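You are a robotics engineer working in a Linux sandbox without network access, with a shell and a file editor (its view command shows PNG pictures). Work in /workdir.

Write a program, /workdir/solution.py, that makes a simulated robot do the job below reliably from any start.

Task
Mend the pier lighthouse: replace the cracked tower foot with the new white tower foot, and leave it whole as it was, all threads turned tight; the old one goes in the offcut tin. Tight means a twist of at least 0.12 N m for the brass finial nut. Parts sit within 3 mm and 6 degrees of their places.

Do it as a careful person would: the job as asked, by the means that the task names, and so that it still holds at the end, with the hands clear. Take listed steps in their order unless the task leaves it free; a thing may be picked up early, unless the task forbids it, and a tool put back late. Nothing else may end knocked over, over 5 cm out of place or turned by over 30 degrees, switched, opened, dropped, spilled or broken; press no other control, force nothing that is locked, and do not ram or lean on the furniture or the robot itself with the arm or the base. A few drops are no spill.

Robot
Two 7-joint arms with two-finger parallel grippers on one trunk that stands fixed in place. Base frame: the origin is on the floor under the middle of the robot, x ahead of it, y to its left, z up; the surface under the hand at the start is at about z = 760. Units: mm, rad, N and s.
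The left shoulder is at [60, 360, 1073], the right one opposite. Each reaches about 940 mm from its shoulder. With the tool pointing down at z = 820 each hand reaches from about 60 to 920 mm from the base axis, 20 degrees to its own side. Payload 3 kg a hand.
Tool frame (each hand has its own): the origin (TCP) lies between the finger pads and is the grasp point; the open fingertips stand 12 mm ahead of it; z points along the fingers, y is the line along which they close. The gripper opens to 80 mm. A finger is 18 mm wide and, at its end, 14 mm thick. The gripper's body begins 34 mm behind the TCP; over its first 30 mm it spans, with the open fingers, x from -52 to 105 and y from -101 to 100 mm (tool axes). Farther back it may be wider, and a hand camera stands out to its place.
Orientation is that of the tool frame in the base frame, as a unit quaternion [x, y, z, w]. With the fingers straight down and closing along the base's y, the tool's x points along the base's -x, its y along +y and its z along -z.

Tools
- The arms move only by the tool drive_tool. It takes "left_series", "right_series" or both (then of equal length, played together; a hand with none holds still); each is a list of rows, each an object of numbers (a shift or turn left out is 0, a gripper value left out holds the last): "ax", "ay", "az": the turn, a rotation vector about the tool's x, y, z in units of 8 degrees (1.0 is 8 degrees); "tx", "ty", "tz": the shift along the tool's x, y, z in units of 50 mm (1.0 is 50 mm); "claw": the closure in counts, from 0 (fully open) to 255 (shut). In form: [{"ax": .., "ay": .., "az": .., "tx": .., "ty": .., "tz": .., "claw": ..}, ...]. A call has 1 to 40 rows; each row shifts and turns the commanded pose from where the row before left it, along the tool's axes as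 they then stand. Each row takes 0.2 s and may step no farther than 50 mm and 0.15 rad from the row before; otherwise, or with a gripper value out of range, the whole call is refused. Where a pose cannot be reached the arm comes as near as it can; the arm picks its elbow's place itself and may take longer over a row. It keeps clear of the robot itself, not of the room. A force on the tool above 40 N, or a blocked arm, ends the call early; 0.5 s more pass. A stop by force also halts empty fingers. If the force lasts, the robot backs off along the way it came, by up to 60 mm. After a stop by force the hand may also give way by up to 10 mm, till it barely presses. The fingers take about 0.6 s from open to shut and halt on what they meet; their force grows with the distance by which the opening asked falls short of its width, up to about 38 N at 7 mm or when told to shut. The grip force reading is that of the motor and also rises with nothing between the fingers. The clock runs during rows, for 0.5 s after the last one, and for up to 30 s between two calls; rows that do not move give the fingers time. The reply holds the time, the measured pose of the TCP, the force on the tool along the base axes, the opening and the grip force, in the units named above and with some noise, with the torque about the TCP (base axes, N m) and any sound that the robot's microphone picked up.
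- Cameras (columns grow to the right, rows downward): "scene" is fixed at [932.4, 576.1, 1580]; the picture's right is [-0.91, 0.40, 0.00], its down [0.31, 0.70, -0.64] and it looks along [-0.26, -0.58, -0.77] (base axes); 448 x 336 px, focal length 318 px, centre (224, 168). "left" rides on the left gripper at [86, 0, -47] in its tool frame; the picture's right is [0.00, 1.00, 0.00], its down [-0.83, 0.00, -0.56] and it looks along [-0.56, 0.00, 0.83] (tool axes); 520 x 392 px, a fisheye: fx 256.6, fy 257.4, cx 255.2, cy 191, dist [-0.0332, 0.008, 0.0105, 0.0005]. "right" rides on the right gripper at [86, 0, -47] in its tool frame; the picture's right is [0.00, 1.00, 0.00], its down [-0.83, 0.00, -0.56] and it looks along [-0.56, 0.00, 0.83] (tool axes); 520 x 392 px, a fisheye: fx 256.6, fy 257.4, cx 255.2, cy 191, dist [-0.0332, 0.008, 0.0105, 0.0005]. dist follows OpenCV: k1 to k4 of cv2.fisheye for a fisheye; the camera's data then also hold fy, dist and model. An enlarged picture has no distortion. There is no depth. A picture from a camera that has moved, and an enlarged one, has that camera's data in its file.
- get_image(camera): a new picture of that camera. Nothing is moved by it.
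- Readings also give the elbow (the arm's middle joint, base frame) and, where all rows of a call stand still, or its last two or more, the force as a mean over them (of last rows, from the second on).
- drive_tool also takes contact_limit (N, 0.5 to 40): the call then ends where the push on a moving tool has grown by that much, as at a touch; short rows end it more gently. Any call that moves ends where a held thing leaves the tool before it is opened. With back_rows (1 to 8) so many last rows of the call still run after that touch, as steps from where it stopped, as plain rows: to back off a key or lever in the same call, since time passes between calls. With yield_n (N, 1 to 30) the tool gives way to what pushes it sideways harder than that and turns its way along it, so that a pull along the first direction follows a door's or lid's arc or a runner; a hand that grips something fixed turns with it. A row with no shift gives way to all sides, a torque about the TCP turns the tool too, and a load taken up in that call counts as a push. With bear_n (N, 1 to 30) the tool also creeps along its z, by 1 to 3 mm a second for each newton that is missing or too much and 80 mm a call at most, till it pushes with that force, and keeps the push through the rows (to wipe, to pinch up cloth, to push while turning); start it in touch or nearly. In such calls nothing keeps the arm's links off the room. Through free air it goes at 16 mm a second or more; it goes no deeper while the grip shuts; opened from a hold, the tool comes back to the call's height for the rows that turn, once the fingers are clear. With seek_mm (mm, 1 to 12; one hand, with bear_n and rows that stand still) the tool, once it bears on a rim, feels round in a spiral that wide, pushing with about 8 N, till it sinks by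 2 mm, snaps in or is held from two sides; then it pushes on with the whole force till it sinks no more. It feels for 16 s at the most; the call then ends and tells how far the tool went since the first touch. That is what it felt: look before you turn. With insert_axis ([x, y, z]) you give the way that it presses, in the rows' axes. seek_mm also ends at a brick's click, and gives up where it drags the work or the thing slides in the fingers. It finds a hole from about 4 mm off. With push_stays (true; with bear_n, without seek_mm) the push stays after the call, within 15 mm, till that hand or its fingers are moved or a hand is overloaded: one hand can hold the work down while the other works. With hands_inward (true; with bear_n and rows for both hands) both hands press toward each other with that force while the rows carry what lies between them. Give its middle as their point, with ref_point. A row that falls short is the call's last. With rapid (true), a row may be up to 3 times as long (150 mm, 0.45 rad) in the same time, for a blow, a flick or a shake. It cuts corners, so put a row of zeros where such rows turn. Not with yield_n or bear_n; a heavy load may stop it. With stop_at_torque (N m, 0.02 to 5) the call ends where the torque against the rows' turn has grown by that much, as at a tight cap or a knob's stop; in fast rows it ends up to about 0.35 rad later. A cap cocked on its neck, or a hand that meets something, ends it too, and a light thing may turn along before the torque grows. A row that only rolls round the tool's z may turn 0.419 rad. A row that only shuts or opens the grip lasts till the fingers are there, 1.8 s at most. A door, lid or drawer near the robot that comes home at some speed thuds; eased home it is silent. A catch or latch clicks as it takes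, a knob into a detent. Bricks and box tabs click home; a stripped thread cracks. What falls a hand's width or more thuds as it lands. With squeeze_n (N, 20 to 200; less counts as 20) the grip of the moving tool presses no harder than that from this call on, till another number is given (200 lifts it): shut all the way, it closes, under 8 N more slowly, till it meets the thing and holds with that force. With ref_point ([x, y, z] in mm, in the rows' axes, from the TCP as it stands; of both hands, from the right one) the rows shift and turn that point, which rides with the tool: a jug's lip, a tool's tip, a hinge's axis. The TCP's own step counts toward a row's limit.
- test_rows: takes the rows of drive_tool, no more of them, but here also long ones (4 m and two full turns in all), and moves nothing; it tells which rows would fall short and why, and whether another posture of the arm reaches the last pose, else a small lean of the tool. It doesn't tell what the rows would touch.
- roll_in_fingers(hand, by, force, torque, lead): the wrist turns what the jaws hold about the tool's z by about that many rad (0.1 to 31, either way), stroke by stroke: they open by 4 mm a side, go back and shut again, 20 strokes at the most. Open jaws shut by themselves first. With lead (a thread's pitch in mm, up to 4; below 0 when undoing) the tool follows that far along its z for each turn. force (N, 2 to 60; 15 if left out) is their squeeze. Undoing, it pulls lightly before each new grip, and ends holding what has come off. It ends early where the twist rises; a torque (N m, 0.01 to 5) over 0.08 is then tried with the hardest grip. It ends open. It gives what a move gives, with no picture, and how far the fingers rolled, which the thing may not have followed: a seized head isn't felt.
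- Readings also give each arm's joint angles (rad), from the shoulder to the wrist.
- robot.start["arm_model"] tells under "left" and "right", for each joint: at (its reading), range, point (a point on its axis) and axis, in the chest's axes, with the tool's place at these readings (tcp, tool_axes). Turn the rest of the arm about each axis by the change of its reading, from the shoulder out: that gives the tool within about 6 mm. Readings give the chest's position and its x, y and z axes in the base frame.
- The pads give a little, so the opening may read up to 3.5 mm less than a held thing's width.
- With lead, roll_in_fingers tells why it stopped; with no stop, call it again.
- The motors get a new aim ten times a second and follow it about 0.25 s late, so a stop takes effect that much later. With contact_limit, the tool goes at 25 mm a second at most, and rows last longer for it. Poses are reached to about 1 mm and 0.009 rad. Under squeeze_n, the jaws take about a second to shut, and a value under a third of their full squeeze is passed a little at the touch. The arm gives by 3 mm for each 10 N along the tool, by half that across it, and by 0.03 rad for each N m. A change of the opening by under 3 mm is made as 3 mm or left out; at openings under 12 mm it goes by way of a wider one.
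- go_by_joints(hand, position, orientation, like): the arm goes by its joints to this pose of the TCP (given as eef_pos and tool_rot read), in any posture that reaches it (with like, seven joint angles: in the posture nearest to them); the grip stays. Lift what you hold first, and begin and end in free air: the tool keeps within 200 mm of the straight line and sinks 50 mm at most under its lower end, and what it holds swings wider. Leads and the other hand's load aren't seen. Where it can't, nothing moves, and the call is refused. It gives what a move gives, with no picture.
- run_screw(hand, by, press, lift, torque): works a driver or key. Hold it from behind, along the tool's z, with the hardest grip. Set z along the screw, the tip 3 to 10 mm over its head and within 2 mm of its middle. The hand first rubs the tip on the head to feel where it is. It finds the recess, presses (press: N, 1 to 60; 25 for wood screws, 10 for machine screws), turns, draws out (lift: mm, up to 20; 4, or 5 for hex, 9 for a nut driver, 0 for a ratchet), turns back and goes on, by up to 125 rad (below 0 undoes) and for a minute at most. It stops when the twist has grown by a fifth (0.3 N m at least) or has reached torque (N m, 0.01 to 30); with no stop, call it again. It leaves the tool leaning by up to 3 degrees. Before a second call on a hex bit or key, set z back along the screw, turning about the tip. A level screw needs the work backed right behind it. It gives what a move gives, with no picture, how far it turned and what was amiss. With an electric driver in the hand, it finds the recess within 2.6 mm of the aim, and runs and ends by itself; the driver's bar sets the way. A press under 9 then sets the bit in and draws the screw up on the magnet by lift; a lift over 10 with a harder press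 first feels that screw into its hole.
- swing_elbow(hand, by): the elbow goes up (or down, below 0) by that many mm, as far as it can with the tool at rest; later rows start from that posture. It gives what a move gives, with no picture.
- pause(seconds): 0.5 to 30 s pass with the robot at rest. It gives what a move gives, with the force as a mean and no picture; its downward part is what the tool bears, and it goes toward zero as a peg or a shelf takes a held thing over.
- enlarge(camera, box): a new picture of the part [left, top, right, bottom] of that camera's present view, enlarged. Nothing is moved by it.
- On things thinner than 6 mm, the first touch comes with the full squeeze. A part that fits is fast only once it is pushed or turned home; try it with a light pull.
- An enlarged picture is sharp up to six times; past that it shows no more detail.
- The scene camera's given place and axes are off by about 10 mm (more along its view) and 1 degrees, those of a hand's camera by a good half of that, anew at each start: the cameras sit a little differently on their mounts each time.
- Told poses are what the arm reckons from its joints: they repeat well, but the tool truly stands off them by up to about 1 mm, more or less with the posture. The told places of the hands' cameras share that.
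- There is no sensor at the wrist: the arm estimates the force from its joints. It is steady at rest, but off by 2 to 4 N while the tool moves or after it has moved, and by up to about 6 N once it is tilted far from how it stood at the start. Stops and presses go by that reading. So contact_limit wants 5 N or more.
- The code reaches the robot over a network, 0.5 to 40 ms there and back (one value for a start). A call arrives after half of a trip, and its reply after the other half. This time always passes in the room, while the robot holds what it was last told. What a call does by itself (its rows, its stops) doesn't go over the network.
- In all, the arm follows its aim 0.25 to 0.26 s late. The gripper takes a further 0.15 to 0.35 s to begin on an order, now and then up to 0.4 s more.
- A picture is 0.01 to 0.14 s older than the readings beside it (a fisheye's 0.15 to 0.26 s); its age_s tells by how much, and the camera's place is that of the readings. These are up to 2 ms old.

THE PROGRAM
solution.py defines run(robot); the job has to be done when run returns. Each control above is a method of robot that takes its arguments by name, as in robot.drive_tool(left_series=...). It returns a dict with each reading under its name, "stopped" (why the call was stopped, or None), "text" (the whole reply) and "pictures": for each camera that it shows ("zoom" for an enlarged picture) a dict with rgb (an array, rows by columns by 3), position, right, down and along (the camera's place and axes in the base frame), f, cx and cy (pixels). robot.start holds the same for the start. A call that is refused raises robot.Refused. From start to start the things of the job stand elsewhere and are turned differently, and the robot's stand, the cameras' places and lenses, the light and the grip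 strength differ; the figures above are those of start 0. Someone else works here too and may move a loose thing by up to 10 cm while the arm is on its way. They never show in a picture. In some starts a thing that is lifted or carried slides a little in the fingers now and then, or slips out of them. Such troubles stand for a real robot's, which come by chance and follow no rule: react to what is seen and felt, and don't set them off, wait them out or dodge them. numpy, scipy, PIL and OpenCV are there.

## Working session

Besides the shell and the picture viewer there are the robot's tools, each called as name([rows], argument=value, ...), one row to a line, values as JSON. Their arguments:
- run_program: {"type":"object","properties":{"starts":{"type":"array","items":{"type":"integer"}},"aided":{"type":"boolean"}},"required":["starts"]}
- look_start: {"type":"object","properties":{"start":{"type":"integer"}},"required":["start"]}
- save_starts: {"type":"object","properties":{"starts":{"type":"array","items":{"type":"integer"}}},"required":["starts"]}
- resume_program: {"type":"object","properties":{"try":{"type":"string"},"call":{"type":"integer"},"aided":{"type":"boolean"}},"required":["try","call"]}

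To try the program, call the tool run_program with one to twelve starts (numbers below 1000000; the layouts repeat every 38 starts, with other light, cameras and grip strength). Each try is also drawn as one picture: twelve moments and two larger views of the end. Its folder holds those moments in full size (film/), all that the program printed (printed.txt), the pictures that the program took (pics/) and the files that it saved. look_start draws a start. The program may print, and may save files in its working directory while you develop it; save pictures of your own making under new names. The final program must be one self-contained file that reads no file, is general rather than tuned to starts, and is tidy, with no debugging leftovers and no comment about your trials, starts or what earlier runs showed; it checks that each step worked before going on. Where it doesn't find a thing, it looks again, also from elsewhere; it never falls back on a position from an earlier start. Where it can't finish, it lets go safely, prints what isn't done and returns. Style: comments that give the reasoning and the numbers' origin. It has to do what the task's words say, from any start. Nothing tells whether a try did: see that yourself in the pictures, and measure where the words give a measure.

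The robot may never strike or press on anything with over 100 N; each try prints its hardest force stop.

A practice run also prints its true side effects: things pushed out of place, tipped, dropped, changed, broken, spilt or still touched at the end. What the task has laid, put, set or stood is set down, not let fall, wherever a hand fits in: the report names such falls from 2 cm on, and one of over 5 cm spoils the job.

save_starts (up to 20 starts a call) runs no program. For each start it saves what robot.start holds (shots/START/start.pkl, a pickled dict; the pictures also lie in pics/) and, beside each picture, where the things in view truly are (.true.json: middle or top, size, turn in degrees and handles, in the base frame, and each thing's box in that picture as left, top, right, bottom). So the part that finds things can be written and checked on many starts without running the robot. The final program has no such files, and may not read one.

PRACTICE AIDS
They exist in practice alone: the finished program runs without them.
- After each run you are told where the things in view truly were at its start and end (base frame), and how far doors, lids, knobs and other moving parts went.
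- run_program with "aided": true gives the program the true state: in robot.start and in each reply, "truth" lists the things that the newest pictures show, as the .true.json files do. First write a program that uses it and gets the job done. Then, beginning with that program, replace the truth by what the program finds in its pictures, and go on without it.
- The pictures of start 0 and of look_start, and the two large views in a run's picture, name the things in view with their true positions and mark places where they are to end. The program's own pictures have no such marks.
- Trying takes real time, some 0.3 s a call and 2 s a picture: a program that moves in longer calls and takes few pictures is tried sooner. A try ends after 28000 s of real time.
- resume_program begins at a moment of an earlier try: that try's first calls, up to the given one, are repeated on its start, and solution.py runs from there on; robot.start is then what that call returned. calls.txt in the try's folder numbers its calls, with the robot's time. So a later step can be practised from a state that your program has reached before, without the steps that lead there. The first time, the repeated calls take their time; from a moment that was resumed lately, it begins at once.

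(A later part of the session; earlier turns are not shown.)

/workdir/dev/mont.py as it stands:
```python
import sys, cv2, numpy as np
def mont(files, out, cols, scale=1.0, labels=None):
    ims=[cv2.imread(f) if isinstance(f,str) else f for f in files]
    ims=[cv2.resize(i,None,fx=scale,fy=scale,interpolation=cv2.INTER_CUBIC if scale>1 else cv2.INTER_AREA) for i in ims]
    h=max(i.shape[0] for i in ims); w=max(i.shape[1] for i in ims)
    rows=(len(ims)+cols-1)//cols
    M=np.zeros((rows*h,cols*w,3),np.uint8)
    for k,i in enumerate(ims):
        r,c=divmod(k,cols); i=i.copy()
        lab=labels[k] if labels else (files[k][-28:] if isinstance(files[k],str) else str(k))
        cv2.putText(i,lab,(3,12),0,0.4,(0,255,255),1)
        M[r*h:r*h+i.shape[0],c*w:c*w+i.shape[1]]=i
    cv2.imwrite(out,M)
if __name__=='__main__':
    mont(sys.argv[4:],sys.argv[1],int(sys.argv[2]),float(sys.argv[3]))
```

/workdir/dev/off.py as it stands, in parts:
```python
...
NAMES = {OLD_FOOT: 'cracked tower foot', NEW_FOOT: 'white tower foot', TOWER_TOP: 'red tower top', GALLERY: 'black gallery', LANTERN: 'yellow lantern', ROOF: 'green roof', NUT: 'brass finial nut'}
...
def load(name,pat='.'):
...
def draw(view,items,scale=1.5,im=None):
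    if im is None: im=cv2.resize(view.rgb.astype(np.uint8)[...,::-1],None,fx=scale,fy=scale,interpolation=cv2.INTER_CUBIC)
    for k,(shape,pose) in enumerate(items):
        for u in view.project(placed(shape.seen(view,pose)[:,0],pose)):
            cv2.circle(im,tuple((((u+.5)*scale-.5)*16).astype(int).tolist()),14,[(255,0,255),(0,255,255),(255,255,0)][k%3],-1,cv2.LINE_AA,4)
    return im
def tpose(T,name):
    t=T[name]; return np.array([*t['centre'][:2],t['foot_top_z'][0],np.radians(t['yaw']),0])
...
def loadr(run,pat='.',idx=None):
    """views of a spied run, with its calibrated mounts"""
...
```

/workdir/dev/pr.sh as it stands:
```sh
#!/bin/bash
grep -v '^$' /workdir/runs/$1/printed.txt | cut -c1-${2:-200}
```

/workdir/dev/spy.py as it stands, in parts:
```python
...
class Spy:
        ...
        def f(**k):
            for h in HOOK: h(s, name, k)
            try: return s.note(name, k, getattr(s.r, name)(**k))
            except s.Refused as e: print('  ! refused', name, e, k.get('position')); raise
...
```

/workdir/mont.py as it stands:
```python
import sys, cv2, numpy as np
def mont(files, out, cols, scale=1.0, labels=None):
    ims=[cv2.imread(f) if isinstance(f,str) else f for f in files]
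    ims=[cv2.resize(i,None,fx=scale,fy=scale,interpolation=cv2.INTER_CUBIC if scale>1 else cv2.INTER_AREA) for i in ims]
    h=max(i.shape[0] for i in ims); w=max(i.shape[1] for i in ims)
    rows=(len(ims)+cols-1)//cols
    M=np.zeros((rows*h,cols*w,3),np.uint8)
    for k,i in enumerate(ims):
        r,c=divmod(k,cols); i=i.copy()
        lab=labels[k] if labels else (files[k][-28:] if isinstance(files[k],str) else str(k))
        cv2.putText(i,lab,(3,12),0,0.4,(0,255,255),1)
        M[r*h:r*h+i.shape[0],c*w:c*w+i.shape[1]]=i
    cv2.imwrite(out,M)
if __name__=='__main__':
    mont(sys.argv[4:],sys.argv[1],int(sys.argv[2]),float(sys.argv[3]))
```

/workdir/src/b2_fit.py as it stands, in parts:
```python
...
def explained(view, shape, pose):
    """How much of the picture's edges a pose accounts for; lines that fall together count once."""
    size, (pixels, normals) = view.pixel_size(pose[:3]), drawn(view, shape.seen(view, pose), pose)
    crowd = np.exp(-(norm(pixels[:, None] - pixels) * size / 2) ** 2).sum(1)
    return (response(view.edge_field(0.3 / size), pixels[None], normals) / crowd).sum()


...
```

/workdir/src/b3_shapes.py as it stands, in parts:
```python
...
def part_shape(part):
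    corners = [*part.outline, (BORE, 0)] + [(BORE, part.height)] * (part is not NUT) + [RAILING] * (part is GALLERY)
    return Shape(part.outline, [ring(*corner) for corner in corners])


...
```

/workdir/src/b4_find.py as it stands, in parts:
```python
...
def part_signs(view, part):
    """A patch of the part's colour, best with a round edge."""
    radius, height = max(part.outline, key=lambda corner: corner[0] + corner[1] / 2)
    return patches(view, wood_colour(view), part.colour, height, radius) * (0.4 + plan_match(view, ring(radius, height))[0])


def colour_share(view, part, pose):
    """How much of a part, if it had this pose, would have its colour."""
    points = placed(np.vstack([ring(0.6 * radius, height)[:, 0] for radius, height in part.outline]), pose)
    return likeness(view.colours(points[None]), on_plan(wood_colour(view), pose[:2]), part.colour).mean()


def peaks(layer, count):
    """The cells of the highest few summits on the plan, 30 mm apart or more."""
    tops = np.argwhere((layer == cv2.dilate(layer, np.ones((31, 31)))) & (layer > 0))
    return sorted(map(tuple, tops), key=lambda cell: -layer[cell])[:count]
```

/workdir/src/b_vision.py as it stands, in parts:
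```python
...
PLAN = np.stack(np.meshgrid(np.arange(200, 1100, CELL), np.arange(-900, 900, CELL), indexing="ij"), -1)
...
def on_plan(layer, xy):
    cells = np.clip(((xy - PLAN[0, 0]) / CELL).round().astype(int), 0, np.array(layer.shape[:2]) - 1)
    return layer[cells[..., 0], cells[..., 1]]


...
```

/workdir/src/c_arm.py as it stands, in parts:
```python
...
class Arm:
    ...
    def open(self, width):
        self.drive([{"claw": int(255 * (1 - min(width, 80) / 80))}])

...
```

run_program(starts=[0,1,2,3,4,5,6,7,17,113], aided=true)

```text
start 0: the program ran to its end; ended at 872 s after 641 calls; force stops 0; side effects: lh finial is still touched; picture: runs/020_start0/film.png
truly, at the start (base frame, mm): model pier middle [761.0, -169.0, 832.0], turned 135.0 degrees; white tower foot middle [915.0, -247.0, 778.0], turned 110.0 degrees; red tower top middle [761.0, -169.0, 833.0], turned 135.0 degrees; black gallery middle [761.0, -169.0, 856.0], turned 135.0 degrees; yellow lantern middle [761.0, -169.0, 869.0], turned 135.0 degrees; green roof middle [761.0, -169.0, 888.0], turned 135.0 degrees; brass finial nut middle [761.0, -169.0, 906.0], turned 135.0 degrees; cracked tower foot middle [761.0, -169.0, 800.0], turned 135.0 degrees; offcut tin top [850.0, 310.0, 761.0], turned 90.0 degrees; tiny mid-size delta jet middle [555.0, -309.0, 786.0], turned 90.0 degrees; tiny swept-wing attack jet middle [555.0, -278.0, 786.0], turned 89.0 degrees; tiny wide-winged bomber middle [552.0, -220.0, 788.0], turned 90.0 degrees; aircraft sprue middle [576.0, -256.0, 778.0], turned 90.0 degrees; model aircraft carrier middle [464.0, -204.0, 856.0], turned 90.0 degrees; tiny wide delta jet middle [600.0, -310.0, 768.0], turned 90.0 degrees;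 ship nameplate middle [534.0, -207.0, 786.0], turned 90.0 degrees
truly, at the end (base frame, mm): model pier middle [399.0, -434.0, 1022.0], turned 60.0 degrees; white tower foot middle [398.0, -434.0, 989.0], turned 60.0 degrees; red tower top middle [399.0, -434.0, 1022.0], turned 60.0 degrees; black gallery middle [399.0, -434.0, 1045.0], turned 62.0 degrees; yellow lantern middle [399.0, -434.0, 1058.0], turned 59.0 degrees; green roof middle [399.0, -434.0, 1078.0], turned 53.0 degrees; brass finial nut middle [400.0, -434.0, 1095.0], turned 63.0 degrees; cracked tower foot middle [851.0, 308.0, 782.0], turned 161.0 degrees; offcut tin top [850.0, 310.0, 761.0], turned 90.0 degrees; dial middle [580.0, 410.0, 808.0], turned to 0.0 degrees (shut 0.0, open 355.0); kitchen timer middle [580.0, 410.0, 777.0], turned 90.0 degrees; tiny mid-size delta jet middle [555.0, -309.0, 786.0], turned 90.0 degrees; model aircraft carrier middle [464.0, -204.0, 856.0], turned 90.0 degrees; wooden display base middle [449.0, -219.0, 775.0], turned 90.0 degrees; masking tape middle [600.0, 550.0, 772.0], turned 90.0 degrees; aircraft sprue middle [576.0, -256.0, 778.0], turned 90.0 degrees
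truly, parts that move: dial turns from 0 (shut) to 355 (open) degrees: 0 at the start, 0 to 0 on the way, 0 at the end; kitchen scale tare button slides from 0 (shut) to 2 (open) mm: -0 at the start, -0 to -0 on the way, -0 at the end; booklet cover turns from 0 (shut) to 180 (open) degrees: -0 at the start, -0 to -0 on the way, -0 at the end
41 withdraw: model pier [765.0, -173.0, 891.0] [ 399. -434. 1022.] 1
  ** JUMP 641 withdraw: white tower foot [765.0, -173.0, 859.0] [ 398. -434.  989.] 1
  ** JUMP 641 withdraw: red tower top [765.0, -173.0, 892.0] [ 399. -434. 1022.] 1
  ** JUMP 641 withdraw: black gallery [765.0, -173.0, 914.0] [ 399. -434. 1045.] 1
  ** JUMP 641 withdraw: yellow lantern [765.0, -173.0, 928.0] [ 399. -434. 1058.] 1
The lighthouse is mended and the cracked foot is in the tin.
641 872.1 cpu 63.233295594000005

start 1: the program ran to its end; ended at 812 s after 586 calls; force stops 0; side effects: none; picture: runs/020_start1/film.png
truly, at the start (base frame, mm): model pier middle [693.0, -62.0, 832.0], turned -87.0 degrees; white tower foot middle [595.0, 4.0, 778.0], turned -55.0 degrees; red tower top middle [693.0, -62.0, 833.0], turned -87.0 degrees; black gallery middle [693.0, -62.0, 856.0], turned -87.0 degrees; yellow lantern middle [693.0, -62.0, 869.0], turned -87.0 degrees; green roof middle [693.0, -62.0, 888.0], turned -87.0 degrees; brass finial nut middle [693.0, -62.0, 906.0], turned -87.0 degrees; cracked tower foot middle [693.0, -62.0, 800.0], turned -87.0 degrees; offcut tin top [650.0, -560.0, 761.0], turned -90.0 degrees; cork sanding block middle [590.0, -400.0, 772.0], turned -82.0 degrees; tiny jet middle [590.0, -228.0, 764.0], turned -90.0 degrees; spare runner middle [590.0, -230.0, 762.0], turned -90.0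 degrees; dusting brush middle [565.0, -570.0, 776.0], turned -87.0 degrees; offcut tin middle [650.0, -560.0, 774.0], turned -96.0 degrees; blue detail brush middle [605.0, 419.0, 763.0], turned -93.0 degrees; red paint brush middle [645.0, 429.0, 763.0], turned -86.0 degrees
truly, at the end (base frame, mm): model pier middle [692.0, -63.0, 832.0], turned -94.0 degrees; white tower foot middle [692.0, -63.0, 800.0], turned -34.0 degrees; red tower top middle [691.0, -63.0, 833.0], turned -95.0 degrees; black gallery middle [691.0, -63.0, 856.0], turned -95.0 degrees; yellow lantern middle [691.0, -63.0, 869.0], turned -95.0 degrees; green roof middle [691.0, -63.0, 888.0], turned -95.0 degrees; brass finial nut middle [692.0, -63.0, 906.0], turned -114.0 degrees; cracked tower foot middle [649.0, -560.0, 782.0], turned 163.0 degrees; offcut tin top [650.0, -560.0, 761.0], turned -90.0 degrees; cork sanding block middle [590.0, -400.0, 772.0], turned -82.0 degrees; blue detail brush middle [605.0, 419.0, 763.0], turned -93.0 degrees; dusting brush middle [565.0, -570.0, 776.0], turned -87.0 degrees; red paint brush middle [645.0, 429.0, 763.0], turned -86.0 degrees; offcut tin middle [650.0, -560.0, 774.0], turned -96.0 degrees; tiny jet middle [590.0, -228.0, 764.0], turned -90.0 degrees; spare runner middle [590.0, -230.0, 762.0], turned -90.0 degrees
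truly, parts that move: middle table drawer slides from 0 (shut) to 310 (open) mm: 0 at the start, 0 to 0 on the way, 0 at the end; booklet cover turns from 0 (shut) to 180 (open) degrees: -0 at the start, -0 to -0 on the way, -0 at the end; dial turns from 0 (shut) to 355 (open) degrees: 0 at the start, 0 to 0 on the way, 0 at the end
 -63. 760. -86.   0.]
453 665.0 at put_on/take/pick/grasp/approach:finial nut [ 560. -121.  774.] -60 j4 2.20
463 677.1 at put_on/thread/approach:finial nut [692. -63. 910.] -60 j4 1.57
465 677.9 held finial nut [-0.12  0.07 -0.35] tilt -1.2 (0) score 0.64
(5.0 5) (4.3 4) (3.9 3) (3.1 3) (2.8 2) (1.6 1) (1.0 1) (0.4 0) 581 807.1 ON finial nut [  0.   0.   0. -20.   0.] mod -2 pier [691. -63. 760. -94.   0.]
The lighthouse is mended and the cracked foot is in the tin.
584 812.4 cpu 66.647100731

start 2: the program ran to its end; ended at 765 s after 578 calls; force stops 0; side effects: none; picture: runs/020_start2/film.png
truly, at the start (base frame, mm): model pier middle [436.0, -154.0, 832.0], turned -92.0 degrees; white tower foot middle [509.0, -12.0, 778.0], turned -89.0 degrees; red tower top middle [436.0, -154.0, 833.0], turned -92.0 degrees; black gallery middle [436.0, -154.0, 856.0], turned -92.0 degrees; yellow lantern middle [436.0, -154.0, 869.0], turned -92.0 degrees; green roof middle [436.0, -154.0, 888.0], turned -92.0 degrees; brass finial nut middle [436.0, -154.0, 906.0], turned -92.0 degrees; cracked tower foot middle [436.0, -154.0, 800.0], turned -92.0 degrees; offcut tin top [600.0, -560.0, 761.0], turned -90.0 degrees; cork sanding block middle [540.0, -400.0, 772.0], turned -82.0 degrees; tiny jet middle [540.0, -228.0, 764.0], turned -90.0 degrees; spare runner middle [540.0, -230.0, 762.0], turned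 -90.0 degrees; frigate hull middle [530.0, 190.0, 769.0], turned -93.0 degrees; middle table drawer middle [417.0, -30.0, 654.0], slid to 0.0 (shut 0.0, open 310.0); destroyer hull middle [600.0, 200.0, 769.0], turned -78.0 degrees; dusting brush middle [515.0, -570.0, 776.0], turned -87.0 degrees
truly, at the end (base frame, mm): model pier middle [446.0, -150.0, 832.0], turned -90.0 degrees; white tower foot middle [445.0, -150.0, 800.0], turned -91.0 degrees; red tower top middle [445.0, -150.0, 833.0], turned -78.0 degrees; black gallery middle [445.0, -150.0, 856.0], turned -91.0 degrees; yellow lantern middle [445.0, -150.0, 869.0], turned -91.0 degrees; green roof middle [446.0, -150.0, 888.0], turned -95.0 degrees; brass finial nut middle [446.0, -150.0, 906.0], turned -112.0 degrees; cracked tower foot middle [601.0, -560.0, 782.0], turned 3.0 degrees; offcut tin top [600.0, -560.0, 761.0], turned -90.0 degrees; cork sanding block middle [540.0, -400.0, 772.0], turned -82.0 degrees; blue detail brush middle [555.0, 419.0, 763.0], turned -93.0 degrees; dusting brush middle [515.0, -570.0, 776.0], turned -87.0 degrees; red paint brush middle [595.0, 429.0, 763.0], turned -86.0 degrees; offcut tin middle [600.0, -560.0, 774.0], turned -96.0 degrees; tiny jet middle [540.0, -228.0, 764.0], turned -90.0 degrees; spare runner middle [540.0, -230.0, 762.0], turned -90.0 degrees
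truly, parts that move: middle table drawer slides from 0 (shut) to 310 (open) mm: 0 at the start, 0 to 0 on the way, 0 at the end; kitchen scale tare button slides from 0 (shut) to 2 (open) mm: -0 at the start, -0 to -0 on the way, -0 at the end; right table drawer slides from 0 (shut) to 310 (open) mm: 0 at the start, 0 to 0 on the way, 0 at the end; dial turns from 0 (shut) to 355 (open) degrees: 0 at the start, 0 to 0 on the way, 0 at the end
 760.  -81.    0.]
437 626.9 at put_on/take/pick/grasp/approach:finial nut [621. -80. 774.] 90 j4 1.88
447 638.5 at put_on/thread/approach:finial nut [ 446. -150.  910.] 90 j4 2.58
449 639.2 held finial nut [-0.37  0.14 -0.1 ] tilt -1.6 (0) score 0.50
(5.2 5) (4.3 4) (3.5 3) (3.2 3) (2.5 2) (2.1 2) (1.3 1) (0.7 0) 573 761.5 ON finial nut [  0.   0.   0. -22.   0.] mod -4 pier [ 446. -150.  760.  -90.    0.]
The lighthouse is mended and the cracked foot is in the tin.
576 765.0 cpu 61.055914997

start 3: the program ran to its end; ended at 801 s after 592 calls; force stops 0; side effects: none; picture: runs/020_start3/film.png
truly, at the start (base frame, mm): model pier middle [473.0, -147.0, 832.0], turned -67.0 degrees; white tower foot middle [561.0, -113.0, 778.0], turned -100.0 degrees; red tower top middle [473.0, -147.0, 833.0], turned -67.0 degrees; black gallery middle [473.0, -147.0, 856.0], turned -67.0 degrees; yellow lantern middle [473.0, -147.0, 869.0], turned -67.0 degrees; green roof middle [473.0, -147.0, 888.0], turned -67.0 degrees; brass finial nut middle [473.0, -147.0, 906.0], turned -67.0 degrees; cracked tower foot middle [473.0, -147.0, 800.0], turned -67.0 degrees; offcut tin top [600.0, -660.0, 761.0], turned -90.0 degrees; frigate hull middle [530.0, 90.0, 769.0], turned -93.0 degrees; destroyer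 hull middle [600.0, 100.0, 769.0], turned -78.0 degrees; tug hull middle [685.0, 100.0, 770.0], turned -85.0 degrees; cork sanding block middle [540.0, -500.0, 772.0], turned -82.0 degrees; tiny jet middle [540.0, -328.0, 764.0], turned -90.0 degrees; spare runner middle [540.0, -330.0, 762.0], turned -90.0 degrees; dusting brush middle [515.0, -670.0, 776.0], turned -87.0 degrees
truly, at the end (base frame, mm): model pier middle [470.0, -144.0, 832.0], turned -74.0 degrees; white tower foot middle [469.0, -144.0, 800.0], turned -14.0 degrees; red tower top middle [470.0, -144.0, 833.0], turned -29.0 degrees; black gallery middle [470.0, -144.0, 856.0], turned -29.0 degrees; yellow lantern middle [470.0, -144.0, 869.0], turned -29.0 degrees; green roof middle [469.0, -144.0, 888.0], turned -79.0 degrees; brass finial nut middle [470.0, -144.0, 906.0], turned -56.0 degrees; cracked tower foot middle [601.0, -659.0, 782.0], turned -58.0 degrees; offcut tin top [600.0, -660.0, 761.0], turned -90.0 degrees; cork sanding block middle [540.0, -500.0, 772.0], turned -82.0 degrees; tiny jet middle [540.0, -328.0, 764.0], turned -90.0 degrees; spare runner middle [540.0, -330.0, 762.0], turned -90.0 degrees; blue detail brush middle [555.0, 319.0, 763.0], turned -93.0 degrees; red paint brush middle [595.0, 329.0, 763.0], turned -86.0 degrees; dusting brush middle [515.0, -670.0, 776.0], turned -87.0 degrees
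truly, parts that move: left table drawer slides from 0 (shut) to 310 (open) mm: 0 at the start, 0 to 0 on the way, 0 at the end; middle table drawer slides from 0 (shut) to 310 (open) mm: 0 at the start, 0 to 0 on the way, 0 at the end; right table drawer slides from 0 (shut) to 310 (open) mm: 0 at the start, 0 to 0 on the way, 0 at the end; booklet cover turns from 0 (shut) to 180 (open) degrees: -0 at the start, -0 to -0 on the way, -0 at the end; kitchen scale tare button slides from 0 (shut) to 2 (open) mm: -0 at the start, -0 to -0 on the way, -0 at the end; dial turns from 0 (shut) to 355 (open) degrees: 0 at the start, 0 to 0 on the way, 0 at the end
. -144.  760.  -67.    0.]
462 661.2 at put_on/take/pick/grasp/approach:finial nut [441.   0. 774.] 0 j4 2.30
472 672.5 at put_on/thread/approach:finial nut [ 474. -144.  910.] 0 j4 2.49
474 673.3 held finial nut [-1.64  0.09  0.62] tilt -0.3 (0) score 0.64
(5.2 5) (4.4 4) (3.7 3) (3.3 3) (2.4 2) (1.9 1) (1.3 1) (0.8 0) 587 797.3 ON finial nut [ 0.  0.  0. 18.  0.] mod 0 pier [ 469. -144.  760.  -74.    0.]
The lighthouse is mended and the cracked foot is in the tin.
590 801.0 cpu 67.184434544

start 4: the program ran to its end; ended at 954 s after 694 calls; force stops 0; side effects: none; picture: runs/020_start4/film.png
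truly, at the start (base frame, mm): model pier middle [587.0, -53.0, 832.0], turned -62.0 degrees; white tower foot middle [507.0, 56.0, 778.0], turned -70.0 degrees; red tower top middle [587.0, -53.0, 833.0], turned -62.0 degrees; black gallery middle [587.0, -53.0, 856.0], turned -62.0 degrees; yellow lantern middle [587.0, -53.0, 869.0], turned -62.0 degrees; green roof middle [587.0, -53.0, 888.0], turned -62.0 degrees; brass finial nut middle [587.0, -53.0, 906.0], turned -62.0 degrees; cracked tower foot middle [587.0, -53.0, 800.0], turned -62.0 degrees; offcut tin top [600.0, -560.0, 761.0], turned -90.0 degrees; frigate hull middle [530.0, 190.0, 769.0], turned -93.0 degrees; destroyer hull middle [600.0, 200.0, 769.0], turned -78.0 degrees; tug hull middle [685.0, 200.0, 770.0], turned -85.0 degrees; cork sanding block middle [540.0, -400.0, 772.0], turned -82.0 degrees; offcut tin middle [600.0, -560.0, 774.0], turned -96.0 degrees; tiny jet middle [540.0, -228.0, 764.0], turned -90.0 degrees; spare runner middle [540.0, -230.0, 762.0], turned -90.0 degrees
truly, at the end (base frame, mm): model pier middle [583.0, -53.0, 832.0], turned -69.0 degrees; white tower foot middle [583.0, -52.0, 800.0], turned -70.0 degrees; red tower top middle [583.0, -52.0, 833.0], turned 95.0 degrees; black gallery middle [583.0, -53.0, 856.0], turned -69.0 degrees; yellow lantern middle [583.0, -53.0, 869.0], turned -69.0 degrees; green roof middle [583.0, -53.0, 888.0], turned -69.0 degrees; brass finial nut middle [583.0, -53.0, 906.0], turned -72.0 degrees; cracked tower foot middle [600.0, -560.0, 782.0], turned 24.0 degrees; offcut tin top [600.0, -560.0, 761.0], turned -90.0 degrees; cork sanding block middle [540.0, -400.0, 772.0], turned -82.0 degrees; blue detail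 brush middle [555.0, 419.0, 763.0], turned -93.0 degrees; dusting brush middle [515.0, -570.0, 776.0], turned -87.0 degrees; red paint brush middle [595.0, 429.0, 763.0], turned -86.0 degrees; offcut tin middle [600.0, -560.0, 774.0], turned -96.0 degrees; tiny jet middle [542.0, -227.0, 764.0], turned -88.0 degrees; spare runner middle [542.0, -230.0, 762.0], turned -88.0 degrees
truly, parts that move: booklet cover turns from 0 (shut) to 180 (open) degrees: -0 at the start, -0 to -0 on the way, -0 at the end; kitchen scale tare button slides from 0 (shut) to 2 (open) mm: -0 at the start, -0 to -0 on the way, -0 at the end; dial turns from 0 (shut) to 355 (open) degrees: 0 at the start, 0 to 0 on the way, 0 at the end; middle table drawer slides from 0 (shut) to 310 (open) mm: 0 at the start, 0 to 0 on the way, 0 at the end
[587. -54. 760. -61.   0.]
562 808.4 at put_on/take/pick/grasp/approach:finial nut [ 660. -180.  774.] -30 j4 1.91
572 820.1 at put_on/thread/approach:finial nut [587. -54. 910.] -45 j4 1.98
574 820.8 held finial nut [-0.74 -0.01  0.21] tilt -1.4 (0) score 0.68
(5.3 5) (4.5 4) (4.0 3) (3.2 3) (2.4 2) (2.0 1) (1.4 1) (0.7 0) 689 949.5 ON finial nut [ 0.  0.  0. -3.  0.] mod -3 pier [583. -52. 760. -69.   0.]
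The lighthouse is mended and the cracked foot is in the tin.
692 953.6 cpu 78.393329508

start 5: the program ran to its end; ended at 853 s after 621 calls; force stops 0; side effects: none; picture: runs/020_start5/film.png
truly, at the start (base frame, mm): model pier middle [410.0, -58.0, 832.0], turned -126.0 degrees; white tower foot middle [521.0, 49.0, 778.0], turned -103.0 degrees; red tower top middle [410.0, -58.0, 833.0], turned -126.0 degrees; black gallery middle [410.0, -58.0, 856.0], turned -126.0 degrees; yellow lantern middle [410.0, -58.0, 869.0], turned -126.0 degrees; green roof middle [410.0, -58.0, 888.0], turned -126.0 degrees; brass finial nut middle [410.0, -58.0, 906.0], turned -126.0 degrees; cracked tower foot middle [410.0, -58.0, 800.0], turned -126.0 degrees; offcut tin top [600.0, -560.0, 761.0], turned -90.0 degrees; cork sanding block middle [540.0, -400.0, 772.0], turned -82.0 degrees; frigate hull middle [530.0, 190.0, 769.0], turned -93.0 degrees; tiny jet middle [540.0, -228.0, 764.0], turned -90.0 degrees; spare runner middle [540.0, -230.0, 762.0], turned -90.0 degrees; destroyer hull middle [600.0, 200.0, 769.0], turned -78.0 degrees; dusting brush middle [515.0, -570.0, 776.0], turned -87.0 degrees; offcut tin middle [600.0, -560.0, 774.0], turned -96.0 degrees
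truly, at the end (base frame, mm): model pier middle [409.0, -60.0, 832.0], turned -134.0 degrees; white tower foot middle [408.0, -60.0, 800.0], turned 106.0 degrees; red tower top middle [409.0, -60.0, 833.0], turned -135.0 degrees; black gallery middle [409.0, -60.0, 856.0], turned -151.0 degrees; yellow lantern middle [409.0, -60.0, 869.0], turned -133.0 degrees; green roof middle [409.0, -60.0, 888.0], turned -134.0 degrees; brass finial nut middle [409.0, -60.0, 906.0], turned 156.0 degrees; cracked tower foot middle [599.0, -559.0, 782.0], turned -71.0 degrees; offcut tin top [600.0, -560.0, 761.0], turned -90.0 degrees; cork sanding block middle [540.0, -400.0, 772.0], turned -82.0 degrees; blue detail brush middle [555.0, 419.0, 763.0], turned -93.0 degrees; dusting brush middle [515.0, -570.0, 776.0], turned -87.0 degrees; red paint brush middle [595.0, 429.0, 763.0], turned -86.0 degrees; offcut tin middle [600.0, -560.0, 774.0], turned -96.0 degrees; tiny jet middle [540.0, -228.0, 764.0], turned -90.0 degrees; spare runner middle [540.0, -230.0, 762.0], turned -90.0 degrees
truly, parts that move: kitchen scale tare button slides from 0 (shut) to 2 (open) mm: -0 at the start, -0 to -0 on the way, -0 at the end; middle table drawer slides from 0 (shut) to 310 (open) mm: 0 at the start, 0 to 0 on the way, 0 at the end; right table drawer slides from 0 (shut) to 310 (open) mm: 0 at the start, 0 to 0 on the way, 0 at the end; left table drawer slides from 0 (shut) to 310 (open) mm: 0 at the start, 0 to 0 on the way, 0 at the end; booklet cover turns from 0 (shut) to 180 (open) degrees: -0 at the start, -0 to -0 on the way, -0 at the end; dial turns from 0 (shut) to 355 (open) degrees: 0 at the start, 0 to 0 on the way, 0 at the end
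-58. 760.  55.   0.]
489 712.0 at put_on/take/pick/grasp/approach:finial nut [361.  80. 774.] -30 j4 2.28
499 723.7 at put_on/thread/approach:finial nut [410. -58. 910.] -30 j4 2.51
501 724.4 held finial nut [-2.11 -0.35  0.65] tilt -0.3 (0) score 0.66
(5.0 5) (4.3 4) (3.7 3) (3.1 3) (2.4 2) (1.8 1) (1.2 1) (0.7 0) 616 848.8 ON finial nut [  0.   0.   0. 290.   0.] mod 2 pier [408. -59. 760.  47.   0.]
The lighthouse is mended and the cracked foot is in the tin.
619 852.7 cpu 67.82954147800001

start 6: the program ran to its end; ended at 615 s after 510 calls; force stops 0; side effects: none; picture: runs/020_start6/film.png
truly, at the start (base frame, mm): model pier middle [698.0, -73.0, 832.0], turned -101.0 degrees; white tower foot middle [653.0, 57.0, 778.0], turned -85.0 degrees; red tower top middle [698.0, -73.0, 833.0], turned -101.0 degrees; black gallery middle [698.0, -73.0, 856.0], turned -101.0 degrees; yellow lantern middle [698.0, -73.0, 869.0], turned -101.0 degrees; green roof middle [698.0, -73.0, 888.0], turned -101.0 degrees; brass finial nut middle [698.0, -73.0, 906.0], turned -101.0 degrees; cracked tower foot middle [698.0, -73.0, 800.0], turned -101.0 degrees; offcut tin top [700.0, -560.0, 761.0], turned -90.0 degrees; frigate hull middle [630.0, 190.0, 769.0], turned -93.0 degrees; cork sanding block middle [640.0, -400.0, 772.0], turned -82.0 degrees; destroyer hull middle [700.0, 200.0, 769.0], turned -78.0 degrees; dusting brush middle [615.0, -570.0, 776.0], turned -87.0 degrees; offcut tin middle [700.0, -560.0, 774.0], turned -96.0 degrees; tiny jet middle [640.0, -228.0, 764.0], turned -90.0 degrees; spare runner middle [640.0, -230.0, 762.0], turned -90.0 degrees
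truly, at the end (base frame, mm): model pier middle [697.0, -73.0, 832.0], turned -101.0 degrees; white tower foot middle [772.0, 2.0, 778.0], turned -136.0 degrees; red tower top middle [540.0, -280.0, 775.0], turned -101.0 degrees; black gallery middle [740.0, -259.0, 768.0], turned -146.0 degrees; yellow lantern middle [540.0, -200.0, 772.0], turned -101.0 degrees; green roof middle [540.0, -119.0, 767.0], turned -101.0 degrees; brass finial nut middle [541.0, 1.0, 770.0], turned -46.0 degrees; cracked tower foot middle [701.0, -560.0, 782.0], turned 161.0 degrees; offcut tin top [700.0, -560.0, 761.0], turned -90.0 degrees; dusting brush middle [615.0, -570.0, 776.0], turned -87.0 degrees; right table drawer middle [517.0, -537.0, 654.0], slid to 0.0 (shut 0.0, open 310.0); blue detail brush middle [655.0, 419.0, 763.0], turned -93.0 degrees; cork sanding block middle [640.0, -400.0, 772.0], turned -82.0 degrees; offcut tin middle [700.0, -560.0, 774.0], turned -96.0 degrees; red paint brush middle [695.0, 429.0, 763.0], turned -86.0 degrees
truly, parts that move: booklet cover turns from 0 (shut) to 180 (open) degrees: -0 at the start, -0 to -0 on the way, -0 at the end; dial turns from 0 (shut) to 355 (open) degrees: 0 at the start, 0 to 0 on the way, 0 at the end; middle table drawer slides from 0 (shut) to 310 (open) mm: 0 at the start, 0 to 0 on the way, 0 at the end; kitchen scale tare button slides from 0 (shut) to 2 (open) mm: -0 at the start, -0 to -0 on the way, -0 at the end; right table drawer slides from 0 (shut) to 310 (open) mm: 0 at the start, 0 to 0 on the way, 0 at the end
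.   0.   0.] 0.08
498 609.9   fit find_part [ 548. -830.  782.  351.   90.] 0.15
500 611.1   fit find_part [ 549. -571.  782.   35.  108.] 0.11
502 612.3   fit find_part [ 626. -458.  781.  240.   80.] 0.11
504 613.4   fit find_part [ 555. -658.  782.  295.  105.] 0.15
Stopped: the new foot is nowhere to be seen. Not done: put on the new foot, put on the red tower top, put on the gallery, put on the lantern, put on the roof, put on the finial nut, take the hands away.
506 615.4 cpu 88.25916903

start 7: the program ran to its end; ended at 752 s after 565 calls; force stops 0; side effects: lh finial is still touched; picture: runs/020_start7/film.png
truly, at the start (base frame, mm): model pier middle [440.0, -113.0, 832.0], turned -79.0 degrees; white tower foot middle [498.0, 31.0, 778.0], turned -86.0 degrees; red tower top middle [440.0, -113.0, 833.0], turned -79.0 degrees; black gallery middle [440.0, -113.0, 856.0], turned -79.0 degrees; yellow lantern middle [440.0, -113.0, 869.0], turned -79.0 degrees; green roof middle [440.0, -113.0, 888.0], turned -79.0 degrees; brass finial nut middle [440.0, -113.0, 906.0], turned -79.0 degrees; cracked tower foot middle [440.0, -113.0, 800.0], turned -79.0 degrees; offcut tin top [600.0, -560.0, 761.0], turned -90.0 degrees; cork sanding block middle [540.0, -400.0, 772.0], turned -82.0 degrees; frigate hull middle [530.0, 190.0, 769.0], turned -93.0 degrees; destroyer hull middle [600.0, 200.0, 769.0], turned -78.0 degrees
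truly, at the end (base frame, mm): model pier middle [399.0, -432.0, 1022.0], turned -163.0 degrees; white tower foot middle [398.0, -432.0, 989.0], turned -163.0 degrees; red tower top middle [399.0, -432.0, 1022.0], turned -166.0 degrees; black gallery middle [399.0, -432.0, 1045.0], turned -164.0 degrees; yellow lantern middle [399.0, -432.0, 1058.0], turned -164.0 degrees; green roof middle [399.0, -433.0, 1078.0], turned -164.0 degrees; brass finial nut middle [399.0, -432.0, 1095.0], turned 153.0 degrees; cracked tower foot middle [599.0, -560.0, 782.0], turned -175.0 degrees; offcut tin top [600.0, -560.0, 761.0], turned -90.0 degrees; cork sanding block middle [540.0, -400.0, 772.0], turned -82.0 degrees; blue detail brush middle [555.0, 419.0, 763.0], turned -93.0 degrees; dusting brush middle [515.0, -570.0, 776.0], turned -87.0 degrees; red paint brush middle [595.0, 429.0, 763.0], turned -86.0 degrees; offcut tin middle [600.0, -560.0, 774.0], turned -96.0 degrees; tiny jet middle [540.0, -228.0, 764.0], turned -90.0 degrees; spare runner middle [540.0, -230.0, 762.0], turned -90.0 degrees
truly, parts that move: kitchen scale tare button slides from 0 (shut) to 2 (open) mm: -0 at the start, -0 to -0 on the way, -0 at the end; middle table drawer slides from 0 (shut) to 310 (open) mm: 0 at the start, 0 to 0 on the way, 0 at the end; right table drawer slides from 0 (shut) to 310 (open) mm: 0 at the start, 0 to 0 on the way, 0 at the end; booklet cover turns from 0 (shut) to 180 (open) degrees: -0 at the start, -0 to -0 on the way, -0 at the end; dial turns from 0 (shut) to 355 (open) degrees: 0 at the start, 0 to 0 on the way, 0 at the end
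65 withdraw: model pier [446.0, -114.0, 892.0] [ 399. -432. 1022.] 0
  ** JUMP 565 withdraw: white tower foot [447.0, -115.0, 860.0] [ 398. -432.  989.] 0
  ** JUMP 565 withdraw: red tower top [447.0, -114.0, 893.0] [ 399. -432. 1022.] 0
  ** JUMP 565 withdraw: black gallery [447.0, -114.0, 915.0] [ 399. -432. 1045.] 0
  ** JUMP 565 withdraw: yellow lantern [447.0, -114.0, 929.0] [ 399. -432. 1058.] 0
The lighthouse is mended and the cracked foot is in the tin.
565 752.3 cpu 56.504898008999994

start 17: the program ran to its end; ended at 872 s after 627 calls; force stops 0; side effects: none; picture: runs/020_start17/film.png
truly, at the start (base frame, mm): model pier middle [787.0, -186.0, 832.0], turned 145.0 degrees; white tower foot middle [925.0, -277.0, 778.0], turned 105.0 degrees; red tower top middle [787.0, -186.0, 833.0], turned 145.0 degrees; black gallery middle [787.0, -186.0, 856.0], turned 145.0 degrees; yellow lantern middle [787.0, -186.0, 869.0], turned 145.0 degrees; green roof middle [787.0, -186.0, 888.0], turned 145.0 degrees; brass finial nut middle [787.0, -186.0, 906.0], turned 145.0 degrees; cracked tower foot middle [787.0, -186.0, 800.0], turned 145.0 degrees; offcut tin top [850.0, 310.0, 761.0], turned 90.0 degrees; model aircraft carrier middle [465.0, -204.0, 856.0], turned 90.0 degrees; tiny mid-size delta jet middle [555.0, -309.0, 786.0], turned 90.0 degrees; tiny swept-wing attack jet middle [556.0, -278.0, 786.0], turned 89.0 degrees; wooden display base middle [450.0, -219.0, 775.0], turned 90.0 degrees; tiny wide-winged bomber middle [553.0, -220.0, 788.0], turned 90.0 degrees; ship nameplate middle [534.0, -206.0, 786.0], turned 90.0 degrees; tiny radar housing middle [557.0, -321.0, 767.0], turned 90.0 degrees
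truly, at the end (base frame, mm): model pier middle [778.0, -192.0, 832.0], turned 130.0 degrees; white tower foot middle [778.0, -192.0, 800.0], turned 71.0 degrees; red tower top middle [777.0, -192.0, 833.0], turned 129.0 degrees; black gallery middle [777.0, -192.0, 856.0], turned 129.0 degrees; yellow lantern middle [777.0, -192.0, 869.0], turned 129.0 degrees; green roof middle [778.0, -192.0, 888.0], turned 128.0 degrees; brass finial nut middle [778.0, -192.0, 906.0], turned 152.0 degrees; cracked tower foot middle [851.0, 309.0, 782.0], turned -176.0 degrees; offcut tin top [850.0, 310.0, 761.0], turned 90.0 degrees; dial middle [580.0, 410.0, 808.0], turned to 0.0 degrees (shut 0.0, open 355.0); kitchen timer middle [580.0, 410.0, 777.0], turned 90.0 degrees; tiny mid-size delta jet middle [555.0, -309.0, 786.0], turned 90.0 degrees; model aircraft carrier middle [465.0, -204.0, 856.0], turned 90.0 degrees; wooden display base middle [450.0, -219.0, 775.0], turned 90.0 degrees; masking tape middle [600.0, 550.0, 772.0], turned 90.0 degrees; aircraft sprue middle [576.0, -256.0, 778.0], turned 90.0 degrees
truly, parts that move: dial turns from 0 (shut) to 355 (open) degrees: 0 at the start, 0 to 0 on the way, 0 at the end; booklet cover turns from 0 (shut) to 180 (open) degrees: -0 at the start, -0 to -0 on the way, -0 at the end; middle table drawer slides from 0 (shut) to 310 (open) mm: 0 at the start, 0 to 0 on the way, 0 at the end
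.  760.  -36.    0.]
502 733.7 at put_on/take/pick/grasp/approach:finial nut [ 740. -319.  774.] -75 j4 1.66
512 745.7 at put_on/thread/approach:finial nut [ 787. -188.  910.] -45 j4 1.27
514 746.5 held finial nut [-0.16 -0.02 -0.38] tilt -2.4 (0) score 0.59
(5.3 5) (4.2 4) (4.0 3) (2.5 3) (2.2 2) (1.6 1) (1.1 1) (0.3 0) 624 868.0 ON finial nut [ 0.  0.  0. 22.  0.] mod 4 pier [ 777. -191.  760.  -50.    0.]
The lighthouse is mended and the cracked foot is in the tin.
627 872.4 cpu 61.94071375

start 113: the program ran to its end; ended at 902 s after 665 calls; force stops 0; side effects: none; picture: runs/020_start113/film.png
truly, at the start (base frame, mm): model pier middle [801.0, -138.0, 832.0], turned 152.0 degrees; white tower foot middle [946.0, -214.0, 778.0], turned 113.0 degrees; red tower top middle [801.0, -138.0, 833.0], turned 152.0 degrees; black gallery middle [801.0, -138.0, 856.0], turned 152.0 degrees; yellow lantern middle [801.0, -138.0, 869.0], turned 152.0 degrees; green roof middle [801.0, -138.0, 888.0], turned 152.0 degrees; brass finial nut middle [801.0, -138.0, 906.0], turned 152.0 degrees; cracked tower foot middle [801.0, -138.0, 800.0], turned 152.0 degrees; offcut tin top [850.0, 310.0, 761.0], turned 90.0 degrees; tiny mid-size delta jet middle [555.0, -309.0, 786.0], turned 90.0 degrees; tiny swept-wing attack jet middle [555.0, -278.0, 786.0], turned 89.0 degrees; model aircraft carrier middle [464.0, -204.0, 856.0], turned 90.0 degrees; model submarine middle [481.0, -15.0, 859.0], turned 93.0 degrees; tiny wide-winged bomber middle [552.0, -220.0, 788.0], turned 90.0 degrees; aircraft sprue middle [576.0, -256.0, 778.0], turned 90.0 degrees; ship nameplate middle [534.0, -207.0, 786.0], turned 90.0 degrees
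truly, at the end (base frame, mm): model pier middle [802.0, -136.0, 832.0], turned 142.0 degrees; white tower foot middle [803.0, -137.0, 800.0], turned 84.0 degrees; red tower top middle [803.0, -136.0, 833.0], turned 112.0 degrees; black gallery middle [803.0, -136.0, 856.0], turned 142.0 degrees; yellow lantern middle [803.0, -136.0, 869.0], turned 97.0 degrees; green roof middle [802.0, -136.0, 888.0], turned 134.0 degrees; brass finial nut middle [802.0, -136.0, 906.0], turned 154.0 degrees; cracked tower foot middle [849.0, 307.0, 782.0], turned 55.0 degrees; offcut tin top [850.0, 310.0, 761.0], turned 90.0 degrees; dial middle [580.0, 410.0, 808.0], turned to 0.0 degrees (shut 0.0, open 355.0); tiny mid-size delta jet middle [555.0, -309.0, 786.0], turned 90.0 degrees; kitchen timer middle [580.0, 410.0, 777.0], turned 90.0 degrees; model aircraft carrier middle [464.0, -204.0, 856.0], turned 90.0 degrees; tiny swept-wing attack jet middle [555.0, -278.0, 786.0], turned 89.0 degrees; wooden display base middle [449.0, -219.0, 775.0], turned 90.0 degrees; long dark runner middle [569.0, -284.0, 765.0], turned 90.0 degrees
truly, parts that move: dial turns from 0 (shut) to 355 (open) degrees: 0 at the start, 0 to 0 on the way, 0 at the end; booklet cover turns from 0 (shut) to 180 (open) degrees: -0 at the start, -0 to -0 on the way, -0 at the end
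60.  -29.    0.]
514 748.1 at put_on/take/pick/grasp/approach:finial nut [ 740. -260.  774.] -165 j4 1.63
524 759.8 at put_on/thread/approach:finial nut [ 802. -140.  910.] -150 j4 1.04
526 760.5 held finial nut [-1.26  0.06  0.26] tilt -2.0 (0) score 0.42
(4.8 5) (4.3 4) (3.6 3) (2.8 3) (2.3 2) (1.6 1) (0.9 1) (0.2 0) 662 896.9 ON finial nut [ 0.  0.  0. 12.  0.] mod -6 pier [ 803. -136.  760.  -38.    0.]
The lighthouse is mended and the cracked foot is in the tin.
665 901.7 cpu 73.160112002
```

```bash
cd /workdir/dev; for s in 0 7; do echo == $s; ./pr.sh 020_start$s 200 | grep -o 'probe.*'; done; for s in 1 2 3 4 5 17 113; do echo == $s; ./pr.sh 020_start$s 130 | tail -n +7 | grep  'DROP\|Trying\|found\|find_part\|JUMP\| !\|stand_up'; done; echo == 6;  ./pr.sh 020_start6 130 | grep -A16 DROP;  ./pr.sh 020_start6 130 | grep 'fit find_part \[ *7[67]'
```

```text
== 0
probe 0 pier turned 0.00 nut 6.0
probe 0 pier turned 0.09 nut 0.0
probe 2 pier turned 0.03 nut 0.0
== 7
probe 0 pier turned -0.00 nut 6.0
probe 0 pier turned 0.07 nut 0.0
probe 2 pier turned 0.00 nut 1.0
== 1
141 201.8 DROP take_off/park/approach:finial nut [699.9, -199.1, 970.2]
  ** JUMP 142 take_off/park/approach:finial nut brass finial nut [700.0, -199.0, 966.0] [ 701. -200.  770.] 0
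Trying again: the finial nut slipped out of the fingers.
160 235.2   fit find_part [ 690. -200.  787.  361.  148.] 0.43
162 236.4   fit find_part [814.  45. 768. 330. 105.] 0.20
164 237.6   fit find_part [ 957. -302.  779.  178.  142.] 0.44
166 238.8   fit find_part [959. -82. 777. 180. 144.] 0.47
174 246.0   fit find_part [ 701. -199.  759.   -0.    0.] 0.64
174 246.0 found finial nut [ 701. -199.  759.   -0.    0.] [ 701. -200.  760.  -70.    0.]
== 2
163 231.3 DROP take_off/park/approach:roof [439.6, -319.7, 970.0]
  ** JUMP 164 take_off/park/approach:roof green roof [439.0, -319.0, 962.0] [ 440. -317.  767.] 0
Trying again: the roof slipped out of the fingers.
181 258.5   fit find_part [ 440. -317.  760.   -4.    0.] 0.90
181 258.5 found roof [ 440. -317.  760.   -4.    0.] [ 440. -317.  760.  -87.    0.]
== 3
188 268.4 DROP take_off/park/approach:lantern [319.3, -60.1, 968.7]
  ** JUMP 189 take_off/park/approach:lantern yellow lantern [319.0, -60.0, 958.0] [323. -55. 772.] 0
Trying again: the lantern slipped out of the fingers.
206 294.4   fit find_part [322. -55. 761.  -1.  -1.] 0.83
206 294.4 found lantern [322. -55. 761.  -1.  -1.] [323. -55. 760. -66.   0.]
  ** JUMP 272 take_off/park/set_down/watch_part:red tower top green roof [599.0, -239.0, 767.0] [ 618. -179.  767.] 0
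Trying again: the roof wasn't where it had been.
431 617.5   fit find_part [ 618. -179.  759.    4.    0.] 0.88
431 617.5 found roof [ 618. -179.  759.    4.    0.] [ 618. -179.  760.  -75.    0.]
== 4
311 474.6 DROP put_on/thread/approach:red tower top [595.5, -85.8, 940.5]
  ** JUMP 312 put_on/thread/watch_tower:red tower top red tower top [595.0, -85.0, 932.0] [ 569. -339.  777.] 95
Trying again: the red tower top slipped out of the fingers.
333 495.5   fit find_part [ 565. -354.  779.   63.   95.] 0.87
333 495.5 found red tower top [ 565. -354.  779.   63.   95.] [ 572. -341.  750.  156.   95.]
337 507.9 at put_on/take/pick/stand_up/grasp/approach:red tower top [ 572. -340.  777.] -117 j4 2.15
347 526.5 at put_on/take/pick/stand_up/park/approach:red tower top [440.   0. 784.] -102 j4 2.22
Trying again: the red tower top had to be stood up.
  ! 369 find_tower/find_oblong/likely_places/look_over:red tower top go_by_joints None None
384 564.9   fit find_part [440.  -3. 760.  -3.   0.] 0.94
384 564.9 found red tower top [440.  -3. 760.  -3.   0.] [440.  -4. 760. 131.   0.]
  ** JUMP 395 put_on/thread/approach:red tower top red tower top [439.0, -4.0, 775.0] [458.  56. 779.] 100
  ! 395 put_on/thread/approach:red tower top drive_tool None stopped in row 6 (right hand): the held thing left the tool; the comm
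Trying again: the red tower top slipped out of the fingers.
412 600.5   fit find_part [450.  42. 778.  68.  95.] 0.87
412 600.5 found red tower top [450.  42. 778.  68.  95.] [456.  55. 750. 163.  95.]
416 612.3 at put_on/take/pick/stand_up/grasp/approach:red tower top [456.  56. 777.] 68 j4 1.27
426 630.7 at put_on/take/pick/stand_up/park/approach:red tower top [ 740. -140.  784.] 68 j4 1.71
Trying again: the red tower top had to be stood up.
450 655.8   fit find_part [ 741. -137.  760.   -1.    0.] 0.95
450 655.8 found red tower top [ 741. -137.  760.   -1.    0.] [ 741. -138.  760.  118.    0.]
== 5
346 515.5 DROP put_on/thread/approach:gallery [442.2, -67.2, 932.2]
  ** JUMP 347 put_on/thread/watch_tower:gallery black gallery [443.0, -68.0, 925.0] [ 600. -113.  768.] 180
Trying again: the gallery slipped out of the fingers.
366 535.2   fit find_part [ 602. -112.  773.   -2.  180.] 0.61
366 535.2 found gallery [ 602. -112.  773.   -2.  180.] [ 600. -113.  760.  -30.  180.]
370 549.3 at put_on/take/pick/stand_up/grasp/approach:gallery [ 602. -112.  775.] 178 j4 1.68
380 568.1 at put_on/take/pick/stand_up/park/approach:gallery [620. -20. 776.] 164 j4 1.91
  ** JUMP 384 put_on/take/pick/stand_up/park/set_down:gallery black gallery [628.0, -23.0, 784.0] [599. -18. 768.] 0
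Trying again: the gallery wasn't where it had been.
404 595.8   fit find_part [600. -16. 758.  11. -12.] 0.55
404 595.8 found gallery [600. -16. 758.  11. -12.] [ 599.  -18.  760. -158.    0.]
== 17
== 113
  ** JUMP 365 put_on/take/pick/grasp/approach:red tower top red tower top [680.0, -219.0, 775.0] [ 668. -285.  775.] 0
Trying again: the red tower top wasn't where it had been.
398 586.1   fit find_part [ 668. -285.  760.   -3.    0.] 0.94
398 586.1 found red tower top [ 668. -285.  760.   -3.    0.] [ 668. -285.  760. -179.    0.]
== 6
312 458.0 DROP put_on/thread/approach:new foot [651.1, 55.8, 969.5]
  ** JUMP 313 put_on/thread/approach:new foot white tower foot [653.0, 56.0, 958.0] [772.   2. 778.] 180
Trying again: the new foot slipped out of the fingers.
  ! refused go_by_joints it found no way there; nothing moved [525.2243561718847, -127.69352479008393, 1020.0]
  ! 323 find_tower/find_oblong/likely_places/look_over:new foot go_by_joints None None
330 476.4   fit find_oblong [696. -73. 760.  79.   0.] 0.61
338 482.4   fit height_on_rod [695. -73. 778.   0.   0.] 0.05
340 483.2   fit find_part [698. 129. 778. 292. 102.] 0.21
342 484.4   fit find_part [762. 149. 783.  76.  96.] 0.18
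344 485.6   fit find_part [612. 180. 784.  -3.  81.] 0.17
346 486.8   fit find_part [ 892. -182.  782.  178.   87.] 0.16
354 494.3   fit height_on_rod [696. -74. 788.   0.   0.] 0.00
356 495.1   fit find_part [759.  14. 770. 321.  90.] 0.31
358 496.3   fit find_part [719. 112. 782. 195.  85.] 0.19
360 497.5   fit find_part [774. 150. 780.  86.  91.] 0.20
362 498.8   fit find_part [671. 206. 779.  -1.  80.] 0.18
370 508.1   fit height_on_rod [696. -72. 776.   0.   0.] 0.04
342 484.4   fit find_part [762. 149. 783.  76.  96.] 0.18
360 497.5   fit find_part [774. 150. 780.  86.  91.] 0.20
374 510.2   fit find_part [768. 181. 788. 280.  94.] 0.26
388 521.1   fit find_part [763. 179. 793. 281.  96.] 0.22
458 575.3   fit find_part [779. 188. 782. 257.  91.] 0.21
470 587.6   fit find_part [ 764. -855.  783.   91.  102.] 0.13
```

```bash
cd /workdir/dev && export OMP_NUM_THREADS=1 OPENBLAS_NUM_THREADS=1 && cat > d1.py <<'E'
from off import *
ims=[]
for run,idx in (('020_start6',range(331,358)),('020_start1',range(155,176))):
    F={f[0]:f for f in pickle.load(open('/workdir/runs/%s/fits.pkl'%run,'rb'))}
    for v in loadr(run,'find_part',idx):
        t=tpose(v.T,NAMES[v.part]); sh=part_shape(v.part)
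        if v.cam!='zoom':
            wide=v; s=part_signs(v,v.part); print(v.i,[(PLAN[c],round(s[c],2)) for c in peaks(s,6)],'true',on_plan(s,t[:2]))
            if len(ims)<4: ims.append(cv2.resize(draw(v,[],1),(400,300)))
        elif F[v.i][1]=='find_part':
            print(v.i,F[v.i][3],round(F[v.i][4],2),round(colour_share(wide,v.part,F[v.i][3]),2),round(explained(v,sh,F[v.i][3])))
            if v.i in(356,160,164,166,174): ims.append(cv2.resize(draw(v,[(sh,F[v.i][3])],1),(400,400)))
mont(ims,'v/a.png',4)
E
python3 d1.py | sed 's/array//g; s/np.float[0-9]*//g'
```

```text
336 [(([ 950., -664.]), (0.29)), (([766., 154.]), (0.28)), (([762., 210.]), (0.27)), (([ 706., -498.]), (0.26)), (([974.,  58.]), (0.25)), (([766., 418.]), (0.24))] true 0.0
340 [697.98 129.42 777.64   5.09   1.77] 0.21 0.57 8
342 [762.24 148.71 782.99   1.32   1.68] 0.18 0.66 14
344 [611.89 179.82 783.58  -0.05   1.42] 0.17 0.54 16
346 [ 891.75 -181.99  781.51    3.1     1.51] 0.16 0.67 14
352 [(([774., 144.]), (0.31)), (([754., -28.]), (0.28)), (([768., 198.]), (0.28)), (([686., 198.]), (0.28)), (([704., 112.]), (0.26)), (([ 868., -426.]), (0.24))] true 0.0
356 [758.56  14.08 769.84   5.61   1.58] 0.31 0.19 18
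158 [(([808.,  38.]), (0.3)), (([ 944., -304.]), (0.29)), (([944., -76.]), (0.28)), (([ 698., -200.]), (0.26)), (([ 946., -202.]), (0.24)), (([944., 234.]), (0.2))] true 0.25019956
160 [ 690.2  -200.05  786.63    6.29    2.59] 0.43 0.36 10
162 [814.21  44.63 767.84   5.76   1.83] 0.2 0.26 8
164 [ 956.76 -301.9   778.59    3.11    2.47] 0.44 0.39 10
166 [959.19 -82.25 777.18   3.14   2.51] 0.47 0.38 11
172 [(([ 700., -202.]), (0.47)), (([946., -72.]), (0.25)), (([ 944., -304.]), (0.24)), (([946.,   2.]), (0.22)), (([952., -36.]), (0.19)), (([ 946., -138.]), (0.19))] true 0.4136422
174 [ 700.83 -199.04  759.1    -0.      0.01] 0.64 0.69 21
```

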